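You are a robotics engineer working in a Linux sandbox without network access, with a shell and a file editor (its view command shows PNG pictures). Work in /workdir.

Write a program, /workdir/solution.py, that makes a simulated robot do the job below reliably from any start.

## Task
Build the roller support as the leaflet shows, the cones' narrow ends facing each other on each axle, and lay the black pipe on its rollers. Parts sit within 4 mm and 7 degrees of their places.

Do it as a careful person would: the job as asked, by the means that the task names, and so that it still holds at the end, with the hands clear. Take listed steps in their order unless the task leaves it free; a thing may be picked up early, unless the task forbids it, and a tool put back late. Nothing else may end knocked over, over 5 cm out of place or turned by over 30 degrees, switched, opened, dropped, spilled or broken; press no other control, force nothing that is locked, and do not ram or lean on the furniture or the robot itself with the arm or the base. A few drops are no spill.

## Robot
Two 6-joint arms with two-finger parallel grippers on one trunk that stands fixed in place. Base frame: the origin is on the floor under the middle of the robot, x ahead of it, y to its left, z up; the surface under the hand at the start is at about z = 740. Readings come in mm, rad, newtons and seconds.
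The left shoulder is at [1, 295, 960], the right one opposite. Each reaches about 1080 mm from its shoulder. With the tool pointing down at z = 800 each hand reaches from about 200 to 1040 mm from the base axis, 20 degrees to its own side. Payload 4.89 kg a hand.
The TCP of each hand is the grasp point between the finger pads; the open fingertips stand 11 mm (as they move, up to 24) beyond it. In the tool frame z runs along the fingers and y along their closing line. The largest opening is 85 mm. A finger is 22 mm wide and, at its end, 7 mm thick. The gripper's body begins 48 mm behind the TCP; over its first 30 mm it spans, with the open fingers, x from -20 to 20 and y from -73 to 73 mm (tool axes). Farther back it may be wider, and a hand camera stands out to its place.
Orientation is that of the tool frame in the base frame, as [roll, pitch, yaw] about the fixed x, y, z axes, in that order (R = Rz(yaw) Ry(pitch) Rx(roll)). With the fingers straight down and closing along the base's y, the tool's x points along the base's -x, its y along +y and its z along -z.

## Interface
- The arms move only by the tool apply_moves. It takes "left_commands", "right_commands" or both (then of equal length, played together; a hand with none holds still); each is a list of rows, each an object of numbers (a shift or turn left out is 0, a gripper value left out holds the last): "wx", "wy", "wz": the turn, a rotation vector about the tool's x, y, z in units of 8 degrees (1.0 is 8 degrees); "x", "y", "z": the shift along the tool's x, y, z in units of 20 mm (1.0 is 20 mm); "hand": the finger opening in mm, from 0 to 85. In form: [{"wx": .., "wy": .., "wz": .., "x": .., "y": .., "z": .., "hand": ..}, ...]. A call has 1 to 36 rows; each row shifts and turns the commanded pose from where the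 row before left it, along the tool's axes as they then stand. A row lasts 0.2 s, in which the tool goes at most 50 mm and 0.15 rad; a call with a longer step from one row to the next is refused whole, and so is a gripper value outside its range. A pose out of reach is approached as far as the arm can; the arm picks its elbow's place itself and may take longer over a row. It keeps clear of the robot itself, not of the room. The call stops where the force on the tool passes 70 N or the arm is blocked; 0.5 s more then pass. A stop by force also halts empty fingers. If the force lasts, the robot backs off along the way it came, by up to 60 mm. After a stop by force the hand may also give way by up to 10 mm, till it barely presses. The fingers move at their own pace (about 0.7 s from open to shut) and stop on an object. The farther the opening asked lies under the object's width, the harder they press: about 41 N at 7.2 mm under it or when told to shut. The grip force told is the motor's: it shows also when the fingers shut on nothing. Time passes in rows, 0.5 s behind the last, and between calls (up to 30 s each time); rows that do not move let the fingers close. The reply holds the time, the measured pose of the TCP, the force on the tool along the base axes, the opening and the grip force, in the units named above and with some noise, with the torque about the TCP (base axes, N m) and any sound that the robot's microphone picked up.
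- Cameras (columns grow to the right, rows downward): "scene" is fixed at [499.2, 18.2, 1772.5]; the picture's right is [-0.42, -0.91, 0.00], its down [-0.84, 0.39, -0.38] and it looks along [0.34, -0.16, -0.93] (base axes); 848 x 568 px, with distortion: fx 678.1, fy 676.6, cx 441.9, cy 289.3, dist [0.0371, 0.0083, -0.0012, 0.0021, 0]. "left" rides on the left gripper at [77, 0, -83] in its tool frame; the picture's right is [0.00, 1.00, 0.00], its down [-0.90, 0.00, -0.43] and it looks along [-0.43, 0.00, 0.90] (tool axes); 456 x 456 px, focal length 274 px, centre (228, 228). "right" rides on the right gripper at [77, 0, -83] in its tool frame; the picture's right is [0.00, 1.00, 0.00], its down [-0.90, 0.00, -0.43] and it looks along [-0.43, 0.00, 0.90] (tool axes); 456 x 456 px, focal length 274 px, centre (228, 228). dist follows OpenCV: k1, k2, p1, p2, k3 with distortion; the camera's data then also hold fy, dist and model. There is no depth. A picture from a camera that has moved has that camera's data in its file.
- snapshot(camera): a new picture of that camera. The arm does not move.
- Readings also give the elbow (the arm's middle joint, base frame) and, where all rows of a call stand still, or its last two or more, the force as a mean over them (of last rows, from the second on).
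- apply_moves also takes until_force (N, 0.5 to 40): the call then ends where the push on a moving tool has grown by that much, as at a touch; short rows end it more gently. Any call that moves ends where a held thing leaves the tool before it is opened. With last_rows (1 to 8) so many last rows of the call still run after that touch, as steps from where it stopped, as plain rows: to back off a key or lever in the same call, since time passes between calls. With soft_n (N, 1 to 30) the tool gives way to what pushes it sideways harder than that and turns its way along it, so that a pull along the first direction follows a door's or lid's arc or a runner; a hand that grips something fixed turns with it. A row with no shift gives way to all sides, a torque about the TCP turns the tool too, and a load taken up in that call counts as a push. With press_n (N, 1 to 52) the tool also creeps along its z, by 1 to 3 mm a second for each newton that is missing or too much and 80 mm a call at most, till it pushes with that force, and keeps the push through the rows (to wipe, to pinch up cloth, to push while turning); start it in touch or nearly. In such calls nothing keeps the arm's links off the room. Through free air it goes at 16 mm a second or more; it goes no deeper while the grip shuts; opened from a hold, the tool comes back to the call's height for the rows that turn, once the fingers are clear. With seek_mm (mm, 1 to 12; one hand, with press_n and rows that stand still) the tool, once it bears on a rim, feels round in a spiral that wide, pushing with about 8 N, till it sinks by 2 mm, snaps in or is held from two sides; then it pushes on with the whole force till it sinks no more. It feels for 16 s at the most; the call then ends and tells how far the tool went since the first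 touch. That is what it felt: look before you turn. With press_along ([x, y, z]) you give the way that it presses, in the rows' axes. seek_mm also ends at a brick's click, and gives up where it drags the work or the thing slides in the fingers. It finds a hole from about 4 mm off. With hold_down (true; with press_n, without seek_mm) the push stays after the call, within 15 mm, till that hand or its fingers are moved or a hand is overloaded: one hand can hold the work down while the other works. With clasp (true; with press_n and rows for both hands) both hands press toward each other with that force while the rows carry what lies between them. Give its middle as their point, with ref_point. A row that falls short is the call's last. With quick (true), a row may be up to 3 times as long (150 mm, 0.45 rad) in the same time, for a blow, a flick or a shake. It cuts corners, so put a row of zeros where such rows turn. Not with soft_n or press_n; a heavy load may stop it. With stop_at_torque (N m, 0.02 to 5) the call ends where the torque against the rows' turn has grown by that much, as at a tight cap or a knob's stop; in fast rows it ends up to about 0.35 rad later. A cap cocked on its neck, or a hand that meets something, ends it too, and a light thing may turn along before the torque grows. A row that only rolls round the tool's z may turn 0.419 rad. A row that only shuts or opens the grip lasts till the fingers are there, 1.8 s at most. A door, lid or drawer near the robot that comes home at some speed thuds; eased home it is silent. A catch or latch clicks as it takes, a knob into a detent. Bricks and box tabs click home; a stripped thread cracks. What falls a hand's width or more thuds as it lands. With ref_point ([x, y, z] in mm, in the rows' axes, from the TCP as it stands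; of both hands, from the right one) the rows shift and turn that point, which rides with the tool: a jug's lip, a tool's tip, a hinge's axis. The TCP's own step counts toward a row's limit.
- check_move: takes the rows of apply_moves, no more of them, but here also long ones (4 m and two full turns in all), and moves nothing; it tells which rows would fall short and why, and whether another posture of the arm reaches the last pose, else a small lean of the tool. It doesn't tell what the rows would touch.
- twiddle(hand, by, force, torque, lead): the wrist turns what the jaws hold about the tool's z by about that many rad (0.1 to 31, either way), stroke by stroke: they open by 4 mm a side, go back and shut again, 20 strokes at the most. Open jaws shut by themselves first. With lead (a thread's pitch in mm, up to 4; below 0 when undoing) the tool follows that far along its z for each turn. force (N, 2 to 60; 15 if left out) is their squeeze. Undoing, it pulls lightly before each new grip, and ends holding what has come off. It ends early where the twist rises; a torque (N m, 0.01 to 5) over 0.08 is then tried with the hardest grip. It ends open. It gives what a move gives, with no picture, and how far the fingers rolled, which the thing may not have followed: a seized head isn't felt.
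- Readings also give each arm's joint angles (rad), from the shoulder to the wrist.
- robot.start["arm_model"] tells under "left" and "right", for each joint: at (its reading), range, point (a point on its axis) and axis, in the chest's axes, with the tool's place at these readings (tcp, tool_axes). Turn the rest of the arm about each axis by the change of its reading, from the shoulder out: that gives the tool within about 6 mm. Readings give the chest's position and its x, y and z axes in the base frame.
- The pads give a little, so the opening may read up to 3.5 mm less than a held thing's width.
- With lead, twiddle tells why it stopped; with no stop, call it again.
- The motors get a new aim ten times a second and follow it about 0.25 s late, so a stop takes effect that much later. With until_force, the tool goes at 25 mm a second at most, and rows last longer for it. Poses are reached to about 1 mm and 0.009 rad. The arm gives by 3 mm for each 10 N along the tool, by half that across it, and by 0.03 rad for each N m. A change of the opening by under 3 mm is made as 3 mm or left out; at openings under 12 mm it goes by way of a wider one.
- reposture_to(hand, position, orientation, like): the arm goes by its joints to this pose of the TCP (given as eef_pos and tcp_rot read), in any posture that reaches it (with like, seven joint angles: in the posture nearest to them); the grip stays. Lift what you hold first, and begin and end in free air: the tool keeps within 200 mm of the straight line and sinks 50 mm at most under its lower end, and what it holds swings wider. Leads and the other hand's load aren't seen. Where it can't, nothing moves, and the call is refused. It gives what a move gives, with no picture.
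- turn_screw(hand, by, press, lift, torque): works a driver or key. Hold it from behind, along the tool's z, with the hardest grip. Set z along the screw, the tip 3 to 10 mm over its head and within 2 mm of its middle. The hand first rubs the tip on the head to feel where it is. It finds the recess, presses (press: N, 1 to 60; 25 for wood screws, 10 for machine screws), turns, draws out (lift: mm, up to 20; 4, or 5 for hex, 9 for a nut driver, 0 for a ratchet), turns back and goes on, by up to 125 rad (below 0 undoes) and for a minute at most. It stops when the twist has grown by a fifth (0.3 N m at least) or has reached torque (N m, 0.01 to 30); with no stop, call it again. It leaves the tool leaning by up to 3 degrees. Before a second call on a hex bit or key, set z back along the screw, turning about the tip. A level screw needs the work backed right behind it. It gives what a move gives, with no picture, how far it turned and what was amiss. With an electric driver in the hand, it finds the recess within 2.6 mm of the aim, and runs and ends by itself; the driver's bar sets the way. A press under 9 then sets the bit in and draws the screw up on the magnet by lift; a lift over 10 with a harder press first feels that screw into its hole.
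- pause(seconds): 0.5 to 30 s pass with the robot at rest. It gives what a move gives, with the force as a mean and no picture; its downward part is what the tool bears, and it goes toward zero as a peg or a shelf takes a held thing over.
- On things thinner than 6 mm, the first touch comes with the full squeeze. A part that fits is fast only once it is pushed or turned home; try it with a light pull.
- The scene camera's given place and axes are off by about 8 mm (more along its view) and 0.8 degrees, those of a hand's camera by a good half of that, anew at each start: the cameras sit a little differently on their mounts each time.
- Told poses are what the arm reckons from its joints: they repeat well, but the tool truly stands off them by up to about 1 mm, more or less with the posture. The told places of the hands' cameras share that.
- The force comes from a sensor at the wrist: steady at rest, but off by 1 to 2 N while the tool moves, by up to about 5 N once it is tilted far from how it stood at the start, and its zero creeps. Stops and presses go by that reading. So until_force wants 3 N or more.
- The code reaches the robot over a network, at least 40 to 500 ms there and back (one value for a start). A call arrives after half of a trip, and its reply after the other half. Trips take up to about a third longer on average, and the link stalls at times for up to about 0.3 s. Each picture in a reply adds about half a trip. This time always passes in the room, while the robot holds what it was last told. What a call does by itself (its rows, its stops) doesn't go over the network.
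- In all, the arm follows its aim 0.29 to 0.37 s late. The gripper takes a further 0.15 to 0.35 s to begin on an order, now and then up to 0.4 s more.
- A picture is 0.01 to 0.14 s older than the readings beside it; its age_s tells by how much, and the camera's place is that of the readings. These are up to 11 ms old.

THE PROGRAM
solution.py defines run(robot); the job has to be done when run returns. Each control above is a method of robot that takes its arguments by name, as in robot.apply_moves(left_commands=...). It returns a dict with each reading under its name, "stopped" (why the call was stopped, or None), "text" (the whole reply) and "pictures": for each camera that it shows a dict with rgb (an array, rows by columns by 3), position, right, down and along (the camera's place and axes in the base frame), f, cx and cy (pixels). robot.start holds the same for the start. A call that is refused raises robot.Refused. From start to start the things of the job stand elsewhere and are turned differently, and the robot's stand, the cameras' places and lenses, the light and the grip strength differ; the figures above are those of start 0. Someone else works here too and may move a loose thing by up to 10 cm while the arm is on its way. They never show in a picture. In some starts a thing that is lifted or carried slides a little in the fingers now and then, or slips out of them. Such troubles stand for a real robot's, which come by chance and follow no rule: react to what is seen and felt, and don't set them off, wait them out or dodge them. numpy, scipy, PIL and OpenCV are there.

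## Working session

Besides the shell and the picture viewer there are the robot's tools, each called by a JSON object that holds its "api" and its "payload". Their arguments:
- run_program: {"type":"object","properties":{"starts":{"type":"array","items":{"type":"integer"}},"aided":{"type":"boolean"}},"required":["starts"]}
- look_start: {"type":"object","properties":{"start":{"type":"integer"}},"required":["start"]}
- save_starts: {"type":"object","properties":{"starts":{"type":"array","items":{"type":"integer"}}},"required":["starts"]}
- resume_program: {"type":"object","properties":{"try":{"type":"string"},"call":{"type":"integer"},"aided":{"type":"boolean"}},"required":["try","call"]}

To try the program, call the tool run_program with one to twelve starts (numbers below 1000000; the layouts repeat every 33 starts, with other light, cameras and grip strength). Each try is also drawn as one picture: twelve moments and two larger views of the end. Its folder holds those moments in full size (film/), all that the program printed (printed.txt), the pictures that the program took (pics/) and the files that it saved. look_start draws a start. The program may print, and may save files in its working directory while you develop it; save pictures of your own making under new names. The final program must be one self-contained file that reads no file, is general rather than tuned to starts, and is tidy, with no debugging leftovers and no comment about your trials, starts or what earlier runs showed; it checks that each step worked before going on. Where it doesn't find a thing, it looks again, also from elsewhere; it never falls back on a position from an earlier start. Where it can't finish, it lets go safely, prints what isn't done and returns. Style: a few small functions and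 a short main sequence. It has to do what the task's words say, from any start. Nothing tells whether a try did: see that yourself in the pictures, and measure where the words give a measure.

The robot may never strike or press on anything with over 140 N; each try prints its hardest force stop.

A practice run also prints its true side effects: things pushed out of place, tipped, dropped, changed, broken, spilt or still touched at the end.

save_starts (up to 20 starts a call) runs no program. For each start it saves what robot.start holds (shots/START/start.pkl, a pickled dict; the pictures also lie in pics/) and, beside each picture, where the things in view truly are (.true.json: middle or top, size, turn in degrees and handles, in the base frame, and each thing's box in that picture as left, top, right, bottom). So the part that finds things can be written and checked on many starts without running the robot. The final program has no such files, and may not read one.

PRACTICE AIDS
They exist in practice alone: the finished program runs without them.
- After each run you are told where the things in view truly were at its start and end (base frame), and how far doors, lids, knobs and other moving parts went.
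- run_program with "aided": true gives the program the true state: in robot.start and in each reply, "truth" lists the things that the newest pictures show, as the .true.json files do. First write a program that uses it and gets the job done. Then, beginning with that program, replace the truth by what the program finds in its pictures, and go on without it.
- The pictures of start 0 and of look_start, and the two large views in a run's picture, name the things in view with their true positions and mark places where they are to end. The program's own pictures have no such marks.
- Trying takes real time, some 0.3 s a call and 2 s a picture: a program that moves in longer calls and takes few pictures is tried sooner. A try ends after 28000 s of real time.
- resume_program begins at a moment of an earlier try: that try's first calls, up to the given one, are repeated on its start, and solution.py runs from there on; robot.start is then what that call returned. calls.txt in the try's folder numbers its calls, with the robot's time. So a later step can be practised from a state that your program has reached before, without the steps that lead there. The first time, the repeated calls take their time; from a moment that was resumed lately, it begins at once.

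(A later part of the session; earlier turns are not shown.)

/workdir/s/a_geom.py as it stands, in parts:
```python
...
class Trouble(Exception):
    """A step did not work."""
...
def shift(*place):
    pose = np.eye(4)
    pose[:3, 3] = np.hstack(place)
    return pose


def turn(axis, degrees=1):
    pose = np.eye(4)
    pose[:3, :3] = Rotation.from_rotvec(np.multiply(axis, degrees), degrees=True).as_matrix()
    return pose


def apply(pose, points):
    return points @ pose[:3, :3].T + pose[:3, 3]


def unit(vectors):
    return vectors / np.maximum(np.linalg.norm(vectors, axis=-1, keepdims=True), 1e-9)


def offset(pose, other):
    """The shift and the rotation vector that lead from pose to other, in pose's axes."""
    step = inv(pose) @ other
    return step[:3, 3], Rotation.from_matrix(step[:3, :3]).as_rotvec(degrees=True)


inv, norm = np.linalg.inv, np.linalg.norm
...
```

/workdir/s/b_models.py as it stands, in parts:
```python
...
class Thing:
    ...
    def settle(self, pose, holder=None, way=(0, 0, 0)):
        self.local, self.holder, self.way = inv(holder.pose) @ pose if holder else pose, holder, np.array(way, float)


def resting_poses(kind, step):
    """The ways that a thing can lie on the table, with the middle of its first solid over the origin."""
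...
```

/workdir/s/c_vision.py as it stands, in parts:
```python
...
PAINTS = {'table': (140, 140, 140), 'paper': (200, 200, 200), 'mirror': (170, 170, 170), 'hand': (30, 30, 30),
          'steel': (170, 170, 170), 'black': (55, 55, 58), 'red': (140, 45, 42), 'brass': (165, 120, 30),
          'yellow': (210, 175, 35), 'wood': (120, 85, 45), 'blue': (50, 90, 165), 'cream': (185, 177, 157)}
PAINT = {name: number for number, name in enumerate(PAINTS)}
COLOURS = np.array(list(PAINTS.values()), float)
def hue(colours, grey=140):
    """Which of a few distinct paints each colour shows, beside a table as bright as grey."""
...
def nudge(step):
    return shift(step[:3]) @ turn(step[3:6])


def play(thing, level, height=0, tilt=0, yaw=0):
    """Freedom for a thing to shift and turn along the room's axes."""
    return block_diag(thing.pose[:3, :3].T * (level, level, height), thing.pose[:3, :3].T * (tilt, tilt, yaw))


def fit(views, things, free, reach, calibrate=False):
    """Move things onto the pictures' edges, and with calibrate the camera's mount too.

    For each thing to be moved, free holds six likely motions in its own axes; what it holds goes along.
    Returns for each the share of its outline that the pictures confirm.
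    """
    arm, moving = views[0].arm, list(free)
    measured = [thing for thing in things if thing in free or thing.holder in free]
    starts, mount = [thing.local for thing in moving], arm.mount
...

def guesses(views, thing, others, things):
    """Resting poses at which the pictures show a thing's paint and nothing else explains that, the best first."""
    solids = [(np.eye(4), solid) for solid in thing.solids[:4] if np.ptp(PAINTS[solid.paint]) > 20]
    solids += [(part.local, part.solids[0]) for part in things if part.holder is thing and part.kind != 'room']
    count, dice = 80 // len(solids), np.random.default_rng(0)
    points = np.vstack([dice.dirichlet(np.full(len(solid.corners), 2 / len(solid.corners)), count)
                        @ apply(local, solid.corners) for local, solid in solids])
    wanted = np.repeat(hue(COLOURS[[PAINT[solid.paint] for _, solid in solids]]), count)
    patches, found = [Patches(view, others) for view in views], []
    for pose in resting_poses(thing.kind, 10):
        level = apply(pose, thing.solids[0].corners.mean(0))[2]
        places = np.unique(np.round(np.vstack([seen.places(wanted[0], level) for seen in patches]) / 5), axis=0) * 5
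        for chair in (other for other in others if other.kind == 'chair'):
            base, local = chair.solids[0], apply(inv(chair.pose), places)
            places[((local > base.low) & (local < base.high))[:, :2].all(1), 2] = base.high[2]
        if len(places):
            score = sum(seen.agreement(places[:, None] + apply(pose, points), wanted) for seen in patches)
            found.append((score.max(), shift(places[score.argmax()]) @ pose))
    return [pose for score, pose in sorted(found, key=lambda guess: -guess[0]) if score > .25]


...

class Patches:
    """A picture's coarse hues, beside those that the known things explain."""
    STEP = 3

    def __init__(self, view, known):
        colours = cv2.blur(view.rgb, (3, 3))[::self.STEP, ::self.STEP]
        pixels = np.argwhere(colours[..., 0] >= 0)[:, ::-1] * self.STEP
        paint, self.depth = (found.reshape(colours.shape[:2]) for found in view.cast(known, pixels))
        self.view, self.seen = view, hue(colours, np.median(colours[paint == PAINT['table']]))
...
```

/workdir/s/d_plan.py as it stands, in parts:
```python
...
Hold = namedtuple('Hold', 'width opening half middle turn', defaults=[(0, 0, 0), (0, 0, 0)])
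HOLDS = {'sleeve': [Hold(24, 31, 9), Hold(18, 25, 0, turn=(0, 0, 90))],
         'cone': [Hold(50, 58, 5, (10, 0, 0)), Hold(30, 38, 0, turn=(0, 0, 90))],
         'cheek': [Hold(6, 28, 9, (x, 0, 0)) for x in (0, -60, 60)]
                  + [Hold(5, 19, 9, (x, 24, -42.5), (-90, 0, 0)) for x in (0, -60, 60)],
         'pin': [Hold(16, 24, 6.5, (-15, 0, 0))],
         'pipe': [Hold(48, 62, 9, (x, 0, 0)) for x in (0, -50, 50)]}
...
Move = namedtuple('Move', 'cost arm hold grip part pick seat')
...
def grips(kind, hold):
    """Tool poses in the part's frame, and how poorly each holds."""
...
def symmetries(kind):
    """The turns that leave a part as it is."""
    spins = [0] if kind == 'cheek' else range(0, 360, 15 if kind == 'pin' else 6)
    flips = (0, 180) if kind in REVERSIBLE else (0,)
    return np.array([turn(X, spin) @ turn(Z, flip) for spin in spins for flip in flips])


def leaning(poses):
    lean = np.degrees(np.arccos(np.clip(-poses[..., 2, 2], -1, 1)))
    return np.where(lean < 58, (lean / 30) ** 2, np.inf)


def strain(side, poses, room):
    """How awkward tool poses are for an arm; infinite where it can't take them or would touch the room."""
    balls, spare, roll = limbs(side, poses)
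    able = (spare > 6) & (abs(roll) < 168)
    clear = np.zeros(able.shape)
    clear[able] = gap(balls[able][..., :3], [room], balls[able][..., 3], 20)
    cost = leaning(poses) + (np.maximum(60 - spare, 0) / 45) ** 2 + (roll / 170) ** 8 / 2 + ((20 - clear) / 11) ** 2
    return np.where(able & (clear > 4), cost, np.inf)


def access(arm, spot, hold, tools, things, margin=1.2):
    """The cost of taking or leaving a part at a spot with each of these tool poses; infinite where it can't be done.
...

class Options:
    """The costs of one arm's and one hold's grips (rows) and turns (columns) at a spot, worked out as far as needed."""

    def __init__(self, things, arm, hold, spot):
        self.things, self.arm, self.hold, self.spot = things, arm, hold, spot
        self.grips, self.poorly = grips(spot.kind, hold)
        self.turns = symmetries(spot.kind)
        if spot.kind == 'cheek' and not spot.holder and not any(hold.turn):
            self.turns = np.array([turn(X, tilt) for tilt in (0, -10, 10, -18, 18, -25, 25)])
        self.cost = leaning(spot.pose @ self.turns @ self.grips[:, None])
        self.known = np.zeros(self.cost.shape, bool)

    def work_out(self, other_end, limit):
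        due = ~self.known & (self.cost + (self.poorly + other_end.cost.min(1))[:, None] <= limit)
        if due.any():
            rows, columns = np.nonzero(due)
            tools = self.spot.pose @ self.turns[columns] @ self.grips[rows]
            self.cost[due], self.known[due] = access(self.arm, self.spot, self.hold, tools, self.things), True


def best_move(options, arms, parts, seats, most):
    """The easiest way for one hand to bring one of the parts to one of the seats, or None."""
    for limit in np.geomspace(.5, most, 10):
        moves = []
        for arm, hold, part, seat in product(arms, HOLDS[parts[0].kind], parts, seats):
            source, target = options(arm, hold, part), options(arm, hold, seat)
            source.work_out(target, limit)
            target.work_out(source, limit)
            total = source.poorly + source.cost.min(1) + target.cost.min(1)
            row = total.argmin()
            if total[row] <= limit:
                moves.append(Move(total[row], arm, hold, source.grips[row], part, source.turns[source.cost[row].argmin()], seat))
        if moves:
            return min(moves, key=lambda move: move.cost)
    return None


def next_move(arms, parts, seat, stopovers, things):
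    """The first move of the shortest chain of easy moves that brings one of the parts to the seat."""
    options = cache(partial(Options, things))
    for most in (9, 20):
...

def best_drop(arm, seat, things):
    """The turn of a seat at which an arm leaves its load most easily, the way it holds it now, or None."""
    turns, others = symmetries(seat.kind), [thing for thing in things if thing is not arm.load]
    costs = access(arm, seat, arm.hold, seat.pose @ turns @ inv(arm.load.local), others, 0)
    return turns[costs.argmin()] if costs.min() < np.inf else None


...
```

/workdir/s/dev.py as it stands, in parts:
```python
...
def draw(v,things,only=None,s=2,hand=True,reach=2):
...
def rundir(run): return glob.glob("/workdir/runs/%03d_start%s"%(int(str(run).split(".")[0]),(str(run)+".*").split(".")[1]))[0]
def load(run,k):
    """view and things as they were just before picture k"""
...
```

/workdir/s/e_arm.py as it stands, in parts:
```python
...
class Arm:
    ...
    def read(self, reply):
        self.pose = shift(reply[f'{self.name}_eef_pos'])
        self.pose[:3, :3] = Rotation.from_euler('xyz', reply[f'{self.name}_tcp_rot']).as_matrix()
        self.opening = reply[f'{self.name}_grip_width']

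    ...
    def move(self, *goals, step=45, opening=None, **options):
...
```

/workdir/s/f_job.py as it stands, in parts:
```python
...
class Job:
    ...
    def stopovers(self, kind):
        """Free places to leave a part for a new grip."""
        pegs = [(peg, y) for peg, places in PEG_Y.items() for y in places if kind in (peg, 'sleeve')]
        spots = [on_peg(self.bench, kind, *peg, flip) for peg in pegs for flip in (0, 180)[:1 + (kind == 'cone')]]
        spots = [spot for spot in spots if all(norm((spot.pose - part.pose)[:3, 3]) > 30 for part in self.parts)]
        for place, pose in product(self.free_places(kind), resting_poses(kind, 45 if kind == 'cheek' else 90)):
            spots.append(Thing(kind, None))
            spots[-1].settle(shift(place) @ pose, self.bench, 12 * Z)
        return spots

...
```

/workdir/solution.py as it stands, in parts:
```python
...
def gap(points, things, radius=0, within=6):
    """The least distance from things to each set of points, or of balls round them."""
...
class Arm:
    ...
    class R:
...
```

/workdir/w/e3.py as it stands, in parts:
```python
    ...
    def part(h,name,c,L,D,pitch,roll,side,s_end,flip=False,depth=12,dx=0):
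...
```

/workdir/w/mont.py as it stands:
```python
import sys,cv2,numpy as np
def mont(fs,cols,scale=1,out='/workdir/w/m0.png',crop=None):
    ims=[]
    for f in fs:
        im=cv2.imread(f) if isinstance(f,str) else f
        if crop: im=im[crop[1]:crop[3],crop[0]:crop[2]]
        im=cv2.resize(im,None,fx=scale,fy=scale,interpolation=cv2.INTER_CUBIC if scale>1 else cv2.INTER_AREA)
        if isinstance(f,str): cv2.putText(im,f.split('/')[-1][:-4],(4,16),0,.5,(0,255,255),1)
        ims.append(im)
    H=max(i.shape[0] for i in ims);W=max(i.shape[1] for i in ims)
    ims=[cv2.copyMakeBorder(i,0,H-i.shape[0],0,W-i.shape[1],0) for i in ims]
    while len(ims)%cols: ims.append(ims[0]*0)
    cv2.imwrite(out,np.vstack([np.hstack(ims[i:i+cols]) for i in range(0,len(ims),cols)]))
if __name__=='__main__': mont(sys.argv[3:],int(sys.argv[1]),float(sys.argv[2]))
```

```bash
cd /workdir/s; python3 - <<'E'
s=open('d_plan.py').read()
a=s.index('class Options');b=s.index('def best_drop')
s=s[:a]+'''class Options:
    """The costs of one arm's and one hold's grips (rows) and turns (columns) at a spot, worked out as far as needed.

    The cheek, where it stands free, may also be pinched askew; the pads then set it straight.
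    """

    def __init__(self, things, arm, hold, spot):
        self.things, self.arm, self.hold, self.spot = things, arm, hold, spot
        self.grips, self.turns = grips(spot.kind, hold)[0], symmetries(spot.kind)
        self.askew = np.zeros(len(self.turns))
        if spot.kind == 'cheek' and not spot.holder and not any(hold.turn):
            tilts = np.array([0, -8, 8, -15, 15, -19, 19, -23, 23])
            self.turns, self.askew = np.array([turn(X, tilt) for tilt in tilts]), abs(tilts) / 10
        self.cost = leaning(spot.pose @ self.turns @ self.grips[:, None])
        self.unknown, self.least = self.cost.copy(), self.cost.min(1)

    def work_out(self, limits):
        rows, columns = due = np.nonzero(self.unknown <= limits[:, None])
        if len(rows):
            tools = self.spot.pose @ self.turns[columns] @ self.grips[rows]
            self.cost[due] = access(self.arm, self.spot, self.hold, tools, self.things) + self.askew[columns]
            self.unknown[due], self.least = np.inf, self.cost.min(1)


def best_move(options, arms, parts, seats, limit):
    """The easiest way within a limit for one hand to bring one of the parts to one of the seats, or None."""
    moves = []
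    for arm, hold in product(arms, HOLDS[parts[0].kind]):
        poses, poorly = grips(parts[0].kind, hold)
        ends = [[options(arm, hold, spot) for spot in spots] for spots in (parts, seats)]
        for near, far in (ends, ends[::-1]):
            rest = poorly + np.min([end.least for end in far], 0)
            for end in near:
                end.work_out(limit - rest)
        total = rest + np.min([end.least for end in near], 0)
        row = total.argmin()
        if total[row] <= limit:
            source, target = (min(group, key=lambda end: end.least[row]) for group in ends)
            moves.append(Move(total[row], arm, hold, poses[row], source.spot, source.turns[source.cost[row].argmin()], target.spot))
    return min(moves, key=lambda move: move.cost, default=None)


def next_move(arms, parts, seat, stopovers, things):
    """The first move of the shortest chain of easy moves that brings one of the parts to the seat."""
    options = cache(partial(Options, things))
    for most in (8.5, 12, 20):
        goals, spots = [seat], stopovers
        while goals:
            for limit in np.geomspace(.5, most, 8):
                if move := best_move(options, arms, parts, goals, limit):
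                    return move
            goals = [spot for spot in spots if any(best_move(options, arms, [spot], goals, most / n) for n in (4, 2, 1))]
            spots = [spot for spot in spots if spot not in goals]
    raise Trouble(f'no hand can bring a {seat.kind}')


'''+s[b:]
s=s.replace("Hold(6, 28, 9, (x, 0, 0)) for x in (0, -60, 60)","Hold(6, 20, 9, (x, 0, 0)) for x in (0, -30, 30, -60, 60)")
s=s.replace("(spare > 6)","(spare > 5)")
open('d_plan.py','w').write(s)
s=open('f_job.py').read()
s=s.replace("resting_poses(kind, 45 if kind == 'cheek' else 90)","resting_poses(kind, 60 if kind == 'cheek' else 90)")
open('f_job.py','w').write(s)
E
(timeout 550 python3 t3.py 20 9 1 2 6 22 24 26 > ../w/a.txt 2>&1 &  timeout 550 python3 t3.py 27 28 29 30 31 32 23 0 > ../w/b.txt 2>&1; wait); sort -n ../w/a.txt ../w/b.txt
```

```text
0 73s R:1.9d20 R:2.7d20 R:0.3d20 R:0.1d26 R:2.6d15 L:2.3d15 R:2.6d20 R:8.2d7>peg>R:2.1d26 R:0.4d26 R:3.3d11 L:3.8d11 R:1.0d20
1 62s R:1.9d20 L:2.8d20 R:0.3d20 R:0.2d26 L:0.6d20 L:1.9d15 R:2.6d20 R:8.2d7>peg>R:2.2d26 R:0.6d26 L:2.5d11 L:2.9d11 R:1.0d20
2 81s R:2.3d20 R:3.3d20 R:0.4d20 R:0.3d26 L:2.3d20 R:4.7d11 R:2.6d20 R:10.0d4 R:0.6d26 L:2.6d11 R:3.8d11 R:1.0d20
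6 111s R:2.2d20 R:3.3d20 R:0.4d20 R:0.2d26 R:4.4d11 L:3.0d20>peg>R:5.1d11 R:2.5d20 R:9.3d4 R:0.2d26 R:3.5d11 R:4.3d7 R:1.0d20
9 94s R:2.2d20 R:4.0d20 R:0.4d20 R:0.2d26 R:4.5d15 R:7.7d7 R:2.6d20 L:10.1d4 R:0.2d26 L:3.5d11 L:4.2d7 R:1.0d20
20 129s R:1.9d20 R:2.4d20 R:0.3d20 R:0.1d26 R:1.6d20 R:2.5d20 R:2.5d20 R:6.6d7 L:11.3d11>table>R:0.2d26 R:2.8d11 R:3.5d11 R:1.0d20
22 36s R:2.2d20 R:3.3d20 R:0.4d20 R:0.2d26 R:3.0d15 R:4.7d11 R:2.6d20 R:9.7d4 R:0.2d26 R:3.1d11 R:3.8d11 R:1.0d20
23 72s R:2.3d20 R:3.4d20 R:0.7d20 R:0.8d26 L:0.5d20 L:1.8d20 R:3.6d20 L:6.1d7>peg>R:3.4d26 L:0.9d26 L:2.6d11 R:3.6d11 R:1.0d20
24 35s R:2.4d20 R:3.3d20 R:0.6d20 R:0.2d26 R:3.2d15 L:4.3d15 R:2.6d26 R:9.3d4 R:0.6d26 R:4.7d7 R:3.8d11 R:1.1d20
27 55s R:1.9d20 R:2.7d20 R:0.3d20 R:0.1d26 R:2.2d15 L:2.9d20 R:2.6d20 R:8.2d7>peg>R:2.2d26 R:0.2d26 R:3.1d11 L:3.5d11 R:1.0d20
28 56s R:2.2d20 R:3.3d20 R:0.4d20 R:0.2d26 R:3.0d15 R:4.8d11 R:2.5d20 R:9.5d4 R:0.6d26 R:3.1d11 R:4.3d11 R:1.0d20
29 32s R:1.9d20 R:2.4d20 R:0.3d20 R:0.1d26 R:1.3d20 R:2.3d20 R:2.6d20 R:6.6d7 R:0.4d26 R:2.6d11 R:3.2d11 R:1.0d20
30 83s R:2.3d20 R:3.3d20 R:0.4d20 R:0.2d26 R:3.3d15 L:3.2d15 R:2.5d20 R:9.3d4 R:0.2d26 R:3.7d11 R:3.8d11 R:1.0d20
31 34s R:1.9d20 R:2.4d20 R:0.3d20 R:0.1d26 R:1.6d20 R:2.6d20 R:2.5d20 R:6.6d7 R:0.2d26 R:2.8d11 R:3.5d11 R:1.0d20
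32 69s R:1.9d20 R:2.7d20 R:0.3d20 R:0.1d26 R:2.3d15 L:2.3d15 R:2.6d20 R:8.2d7>peg>R:2.1d26 R:0.3d26 R:3.1d11 R:3.7d11 R:1.0d20
```

```bash
cd /workdir/s; python3 - <<'E'
s=open('c_vision.py').read()
a=s.index('def guesses');b=s.index('class Patches')
patches=s[b:]
s=s[:a]+'''def load_in_view(view, part, things):
    """The pose in the hand that a picture gives for a held part, which may have slid down and turned."""
    before, results = part.local, []
    down = unit(-view.hand.pose[2, :3] * (1, 0, 1))
    for slide, twist in product((0, 6, 12, 18, 24), (0, -11, 11)):
        part.local = shift(slide * down) @ turn(Y, twist) @ before
        axes = part.local[:3, :3].T
        free = block_diag(axes @ np.c_[5 * down, Y, np.cross(down, Y)], axes * (0, 5, 0))
        share = fit([view], things, {part: free}, 8)[part]
        way, twist = offset(before, part.local)
        results.append((share - .03 * min(norm(way), 5) - .008 * norm(twist), part.local))
        if results[0][0] > .55:
            break
    part.local, found = before, max(results, key=lambda result: result[0])[1]
    return shift(0, before[1, 3] - found[1, 3], 0) @ found


'''+patches+'''

class Search:
    """The search for one thing in a set of pictures."""
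    Find = namedtuple('Find', 'share pose holder way')

    def __init__(self, views, thing, things):
        self.views, self.thing, self.things = views, thing, things
        self.others = [other for other in things if thing not in (other, other.holder)]
        self.finds, self.dice = [self.Find(0, thing.pose, thing.holder, thing.way)], np.random.default_rng(0)
        solids = [(np.eye(4), solid) for solid in thing.solids[:4] if np.ptp(PAINTS[solid.paint]) > 20]
        solids += [(part.local, part.solids[0]) for part in things if part.holder is thing and part.kind != 'room']
        count = 80 // len(solids)
        self.points = np.vstack([self.dice.dirichlet(np.full(len(solid.corners), 2 / len(solid.corners)), count)
                                 @ apply(local, solid.corners) for local, solid in solids])
        self.hues = np.repeat(hue(COLOURS[[PAINT[solid.paint] for _, solid in solids]]), count)
        self.patches = [Patches(view, self.others) for view in views]

    @property
    def best(self):
        return max(self.finds, key=lambda find: find.share)

    def agreement(self, points):
        return sum(seen.agreement(points, self.hues) for seen in self.patches)

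    def guesses(self, rises, count):
        """Resting poses, lifted by the rises, at which the pictures show the thing's paint; the best first."""
        found, chosen = [], []
        for pose, rise in product(resting_poses(self.thing.kind, 10 * len(rises)), rises):
            level = apply(pose, self.thing.solids[0].corners.mean(0))[2] + rise
            places = np.vstack([seen.places(self.hues[0], level) for seen in self.patches])
            places = np.unique(np.round(places / 5), axis=0) * 5 + rise * Z
            for chair in (other for other in self.others if other.kind == 'chair' and not rise):
                base, local = chair.solids[0], apply(inv(chair.pose), places)
                places[((local > base.low) & (local < base.high))[:, :2].all(1), 2] = base.high[2]
            if len(places):
                score = self.agreement(places[:, None] + apply(pose, self.points))
                found.append((score.max(), shift(places[score.argmax()]) @ pose))
        for score, pose in sorted(found, key=lambda guess: -guess[0]):
            if score > .25 and all(norm(way) > 20 or norm(twist) > 25 for way, twist in (offset(pose, old) for old in chosen)):
                chosen.append(pose)
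        return chosen[:count]

    def tumbled(self, pose):
        """A nearby pose, at any tilt, that covers more of the thing's paint."""
        for spread in (1, 1, .6, .4):
            steps = self.dice.normal(size=(150, 6)) * spread * (6, 6, 6, 12, 12, 12)
            poses = np.array([pose] + [pose @ nudge(step) for step in steps])
            pose = poses[self.agreement(self.points @ poses[:, :3, :3].swapaxes(1, 2) + poses[:, None, :3, 3]).argmax()]
        return pose

    def attempt(self, pose, holder=None, way=(0, 0, 0), height=0, tilt=0):
        thing = self.thing
        thing.settle(pose, holder, way)
        for _ in range(2 if tilt else 1):
            free = slack(thing, True) if holder else play(thing, 15, height, tilt, 10)
            share = fit(self.views, self.things, {thing: free}, 12)[thing]
        points = apply(thing.pose, np.vstack([thing.corners, thing.solids[0].corners.mean(0)]))
        if gap(points, [other for other in self.others if other is not holder]) > -4:
            self.finds.append(self.Find(share - .08 * bool(tilt), thing.pose, holder, thing.way))

    def run(self, spots=()):
        """Put the thing where the pictures show it best, be that on the way to one of the spots; returns how sure that is."""
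        kind = self.thing.kind
        self.attempt(*self.best[1:])
        for spot, share in product(spots, (0, .2, .4, .6)):
            self.attempt(shift(share * spot.way_out) @ spot.pose, spot.holder, (1 - share) * spot.way)
        for pose in self.guesses([0], 6 if kind in ('bench', 'chair') else 14):
            self.attempt(pose, height=5 * (kind == 'bench'))
        if kind == 'chair':
            for pose in [self.best.pose @ shift(x, 0, 0) @ turn(Z, 180) for x in (-175, -150, -125)]:
                self.attempt(pose)
        elif kind != 'bench' and self.best.share < .7:
            for pose in [self.best.pose] + [self.tumbled(pose) for pose in self.guesses([5, 30, 60], 8)]:
                self.attempt(pose, height=15, tilt=15)
        self.thing.settle(*self.best[1:])
        return self.best.share
'''
s=s.replace('''def fit(views''','''def slack(thing, wide):
    """Freedom for a thing to slide along its way out of its holder."""
    along = unit(thing.pose[:3, :3].T @ thing.way_out)
    return block_diag(4 * np.outer(along, along) + np.eye(3) * (2 if wide else .3), np.eye(3) * (5 if wide else .5))


def fit(views''')
open('c_vision.py','w').write(s)
E
cat > t13.py <<'E'
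# in-hand estimator on recorded held views: unslid, and with a faked slide
exec(open('/workdir/s/dev.py').read())
NAMES={'sleeve':'spacer sleeve','cone':'cone roller','pin':'linch pin','cheek':'front cheek','pipe':'heating pipe'}
rng=np.random.default_rng(1);R={}
for run in sys.argv[1:]:
  for f in sorted(glob.glob(rundir(run)+'/v_*.pkl')):
    k=int(f[-7:-4]);v,T=load(run,k);H=[t for t in T if t.holder is v.arm]
    if not H: continue
    p=H[0];true=p.local;t0=time.time()
    e=load_in_view(v,p,T);w,tw=offset(true,e);w=true[:3,:3]@w;tw=(true[:3,:3]@tw)[1];t1=time.time()-t0
    down=unit(-v.hand.pose[2,:3]*(1,0,1));d=turn(Y,rng.normal()*8)[:3,:3]@down*rng.uniform(5,20);a=rng.uniform(-15,15)
    p.local=turn(Y,-a)@shift(-d)@true;e2=load_in_view(v,p,T);w2,tw2=offset(true,e2);w2=true[:3,:3]@w2;tw2=(true[:3,:3]@tw2)[1]
    R.setdefault(p.kind,[]).append([w[0],w[2],tw,w2[0],w2[2],tw2])
    if norm(w)>2.8 or abs(tw)>5 or norm(w2)>3.5 or abs(tw2)>7: print(run,k,p.kind,v.arm.name,w[[0,2]],round(tw,1),f'{t1:.1f}s | slid',d[[0,2]],round(a),'err',w2[[0,2]],round(tw2,1),flush=True)
for k,r in R.items(): print(k,len(r),'median',np.median(r,0),'abs80',np.percentile(np.abs(r),80,0))
E
(python3 t13.py 19.0 19.1 19.2 > ../w/a.txt 2>&1 & python3 t13.py 19.3 19.4 19.5 > ../w/b.txt 2>&1; wait); cat ../w/a.txt ../w/b.txt
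```

```text
19.0 10 sleeve right [-0.01  0.03] 0.1 0.0s | slid [ 0.91 19.24] -11 err [-2.64  2.52] 8.3
19.0 22 cone right [-0.5  0.6] -1.6 0.0s | slid [-0.97  8.88] 8 err [ 1.18 -1.36] -8.8
19.0 26 cone right [-0.63  0.6 ] 0.5 0.0s | slid [-9.62 12.62] 1 err [ 6.25 -5.24] -7.1
19.0 35 sleeve right [-0.03  0.67] -0.2 0.0s | slid [ 2.25 14.45] 11 err [ 1.43 -0.56] -7.8
19.0 38 sleeve left [-0.56  1.11] 0.3 0.0s | slid [0.32 8.9 ] 10 err [-0.28  1.06] -7.8
19.0 46 pin right [0.2  0.88] 1.3 0.4s | slid [1.16 6.11] 11 err [-4.45  2.27] -10.6
19.0 51 pin left [-0.07 -0.19] 0.7 0.4s | slid [ 2.24 17.39] -7 err [ 3.27 -2.82] 5.9
19.1 11 sleeve right [-0.39  0.12] -0.5 0.0s | slid [ 0.61 15.09] 13 err [ 1.96 -2.  ] -9.0
19.1 14 sleeve left [ 2.04 18.37] -10.9 0.3s | slid [-1.3  18.24] 5 err [ 8.58 10.21] -22.1
19.1 15 sleeve left [ 1.51 17.93] -14.3 0.3s | slid [ 3.99 16.04] -9 err [-2.35  8.09] 8.9
19.2 10 sleeve right [-0.24  0.77] 0.5 0.0s | slid [-0.22  5.94] 10 err [ 1.29 -0.57] -8.7
19.2 18 cone right [-0.23  1.31] -0.9 0.0s | slid [-2.61 14.26] -4 err [ 0.51 -0.14] 8.0
19.2 34 sleeve right [-0.72  0.48] 1.2 0.0s | slid [ 3.84 17.17] 7 err [-0.05  0.3 ] -7.6
19.2 35 sleeve right [-0.19  0.35] 1.0 0.0s | slid [-2.53 11.45] -4 err [ 1.75 -2.06] 9.5
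sleeve 18 median [-0.21  0.51  0.21  0.02  0.25 -0.92] abs80 [0.65 0.77 1.26 1.88 2.03 8.79]
cone 16 median [-0.46  0.74 -0.29 -0.25  0.32  0.01] abs80 [0.63 1.05 0.93 0.94 1.4  4.54]
cheek 2 median [-0.5   1.69 -0.15 -0.37  0.6  -1.46] abs80 [0.8  1.86 0.6  1.43 1.91 2.46]
pin 4 median [-0.08  0.32  1.   -1.93  0.13 -1.38] abs80 [0.33 1.61 1.55 3.74 2.72 7.79]
pipe 2 median [-0.25 -0.78 -0.67  0.03  0.29  0.02] abs80 [0.47 0.98 0.8  0.21 1.09 0.53]
19.3 10 sleeve right [-0.22 -0.55] 0.8 0.0s | slid [ 0.85 19.24] -11 err [-2.84  1.11] 7.6
19.3 14 sleeve right [ 1.05 12.15] -8.9 0.3s | slid [ 0.6  11.12] 1 err [ 3.18 10.07] -13.6
19.3 26 cone right [-0.13 -0.56] 0.0 0.0s | slid [-9.43 12.76] 1 err [  7.31 -14.37] 6.4
19.4 10 sleeve right [-0.53  1.21] -1.1 0.0s | slid [-0.12  6.74] 4 err [ 1.18 -0.28] -9.9
19.4 11 sleeve right [-0.37  0.93] 0.9 0.0s | slid [-0.75 14.18] 13 err [ 3.04 -2.53] -9.2
19.4 15 sleeve right [-0.17  0.48] 0.6 0.0s | slid [ 2.3  14.44] 11 err [ 1.61 -1.03] -9.2
19.4 27 cone left [0.14 1.22] -0.3 0.3s | slid [ 4.57 17.56] -1 err [0.49 0.86] -7.2
19.4 46 pin right [-0.03  0.11] 1.6 0.4s | slid [0.61 5.91] 10 err [-7.33  3.81] -20.2
19.4 47 pin right [-0.04 -0.05] 2.5 0.4s | slid [ 1.9  10.46] -5 err [  0.19 -10.89] 7.1
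19.4 50 pin right [-4.58  7.41] -8.4 0.4s | slid [2.45 7.28] -3 err [-2.92  6.26] -5.1
19.4 51 pin right [0.5  3.58] 2.9 0.4s | slid [2.17 8.67] -2 err [1.34 2.28] 3.3
19.4 54 pipe right [-0.93 -1.45] -1.3 0.0s | slid [-4.48 13.79] -4 err [ 3.99 -1.37] -0.8
sleeve 16 median [-0.2   0.98  0.57  0.6   1.3  -0.57] abs80 [0.7  2.05 2.18 1.61 2.52 9.16]
cone 18 median [-0.15  0.67 -0.46 -0.32  0.5  -0.26] abs80 [0.42 0.86 1.07 0.62 0.81 4.84]
cheek 2 median [-0.38  1.53  0.87  0.46  1.58  1.16] abs80 [0.55 1.67 1.01 1.47 1.61 1.26]
pin 4 median [-0.04  1.84  2.02 -1.37  3.05 -0.89] abs80 [ 2.13  5.11  5.09  4.68  8.11 12.35]
pipe 2 median [-0.77 -0.67 -0.73  3.32 -0.67 -0.25] abs80 [0.87 1.18 1.07 3.72 1.1  0.67]
```

```bash
cd /workdir/s; sed -n 18,27p ../runs/019_start3/log.txt | cut -c1-230; python3 - <<'E'
exec(open('/workdir/s/dev.py').read())
ims=[]
for run,k in (('19.3',14),('19.3',15),('19.1',14),('19.1',15),('19.0',10),('19.4',10),('19.4',50),('19.4',46)):
    v,T=load(run,k);p=[t for t in T if t.holder is v.arm][0];b=p.local
    tr=min([x for x in v.d['truth'] if p.kind in x['name']],key=lambda x:norm(p.pose[:3,3]-x['centre']))
    print(run,k,'believed',b[:3,3],'true',apply(inv(v.arm.pose),np.array(tr['centre'],float)),'tilt',tr['tilt'],'down',-v.arm.pose[2,:3],'axis',b[:3,0])
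    p.local=load_in_view(v,p,T);print('     est',p.local[:3,3],np.degrees(np.arccos(p.pose[2,0])))
    ims.append(draw(v,T,[p],s=4,hand=False)[220*4:360*4,186*4:270*4])
mont(ims,4)
E
```

```text
 111.8 c38 PLAN sleeve right cost 2.4 from [892.0 -6.4 794.4] to [863.9 -114.1 795.0] held [-8.4 0 4.8] axis [-1.0 0 0.1] 2.4s
 116.8 c40   see p13 sleeve 0.58[0.5 0 0 0 0 0.1] 0.64[0.8 0.3 -0.3 0 -1.2 3.1] -> err[0.8 1.0 0.4] tilt90/90
 132.9 c46   see p14 sleeve HELD 0.02[0 0 0 0 0 0]err[0.3 0.2 10.8] tilt96/90 0.68[-0.9 0 -10.6 0 1.3 0]err[-0.6 0.4 0.2] tilt96/91 -> 
 132.9 c46   see p14 chair 0.32[0.3 0.2 0 0 0 0] 0.54[2.0 1.7 0 0 0 0.8] -> err[1.6 0.6 0.5] tilt0/0
 137.2 c48   see p15 sleeve HELD 0.67[-0.1 0 -0.1 0 0 0]err[-0.1 1.1 0.5] tilt97/90 0.69[0.9 0 -1.4 0 -4.8 0]err[0.8 1.0 -0.8] tilt97/85 -> 
 147.8 c51   STOP right row 7 (right hand): the force on the tool changed by as muc [856.0, -111.8, 810.5] F [-1.5, -0.1, 0.3] w 23.1
 147.8 c51   slide True F [-1.5, -0.1, 0.3] off [-2.0 -0.7 0.3] axis [1.0 0 0]
 152.8 c55   see p16 sleeve 0.60[0.2 0 0 0 0 0] 0.64[1.2 0.4 -0.6 0 -0.2 -1.0] -> err[-0.5 0.9 1.3] tilt90/93
 152.8 c55 PLAN cone right cost 0.3 from [876.8 -433.9 794.4] to [820.2 -205.7 795.0] held [7.0 0 1.4] axis [-1.0 0 0] 0.5s
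 156.5 c57   see p17 cone 0.74[4.2 0.1 0.1 0 0 0] 0.76[-1.1 -0.3 1.7 0 -0.8 0.8] -> err[0.3 0.7 0.5] tilt90/90
19.3 14 believed [-8.18  0.    5.41] true [-6.57 -0.3  16.08] tilt 96 down [0.13 0.   0.99] axis [-0.99 -0.    0.13]
     est [-7.13  0.   17.56] 80.95530643003471
19.3 15 believed [-5.94  0.01 15.82] true [-6.09 -1.1  16.41] tilt 97 down [ 0.15 -0.    0.99] axis [-0.99 -0.    0.15]
     est [-6.24  0.01 16.86] 85.49873379179893
19.1 14 believed [-8.3   0.    5.47] true [-3.81  0.16 21.06] tilt 102 down [ 0.13 -0.31  0.94] axis [-0.99 -0.    0.13]
     est [-6.27  0.   23.84] 79.55831839716001
19.1 15 believed [-8.3  -0.    5.48] true [-4.44  0.56 21.28] tilt 102 down [ 0.13 -0.31  0.94] axis [-0.99 -0.    0.13]
     est [-6.79 -0.   23.41] 76.33886034673509
19.0 10 believed [-8.61  0.    4.37] true [-8.1  -0.09  4.19] tilt 90 down [-0.  0.  1.] axis [-1.  0.  0.]
     est [-8.62  0.    4.4 ] 90.1432396778237
19.4 10 believed [-8.43  0.    3.64] true [-7.62  0.19  3.9 ] tilt 90 down [-0.  0.  1.] axis [-1. -0.  0.]
     est [-8.95  0.    4.84] 88.89219004716462
19.4 50 believed [ 5.3   0.   33.51] true [ 6.3  -0.19 36.09] tilt 180 down [ 0.26 -0.01  0.97] axis [0.25 0.   0.97]
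     est [ 0.72  0.   40.93] 171.47862093400747
19.4 46 believed [ 4.67  0.   32.  ] true [ 5.37 -0.47 31.92] tilt 180 down [0.27 0.   0.96] axis [0.26 0.   0.96]
     est [ 4.64  0.   32.11] 178.49795190085786
```

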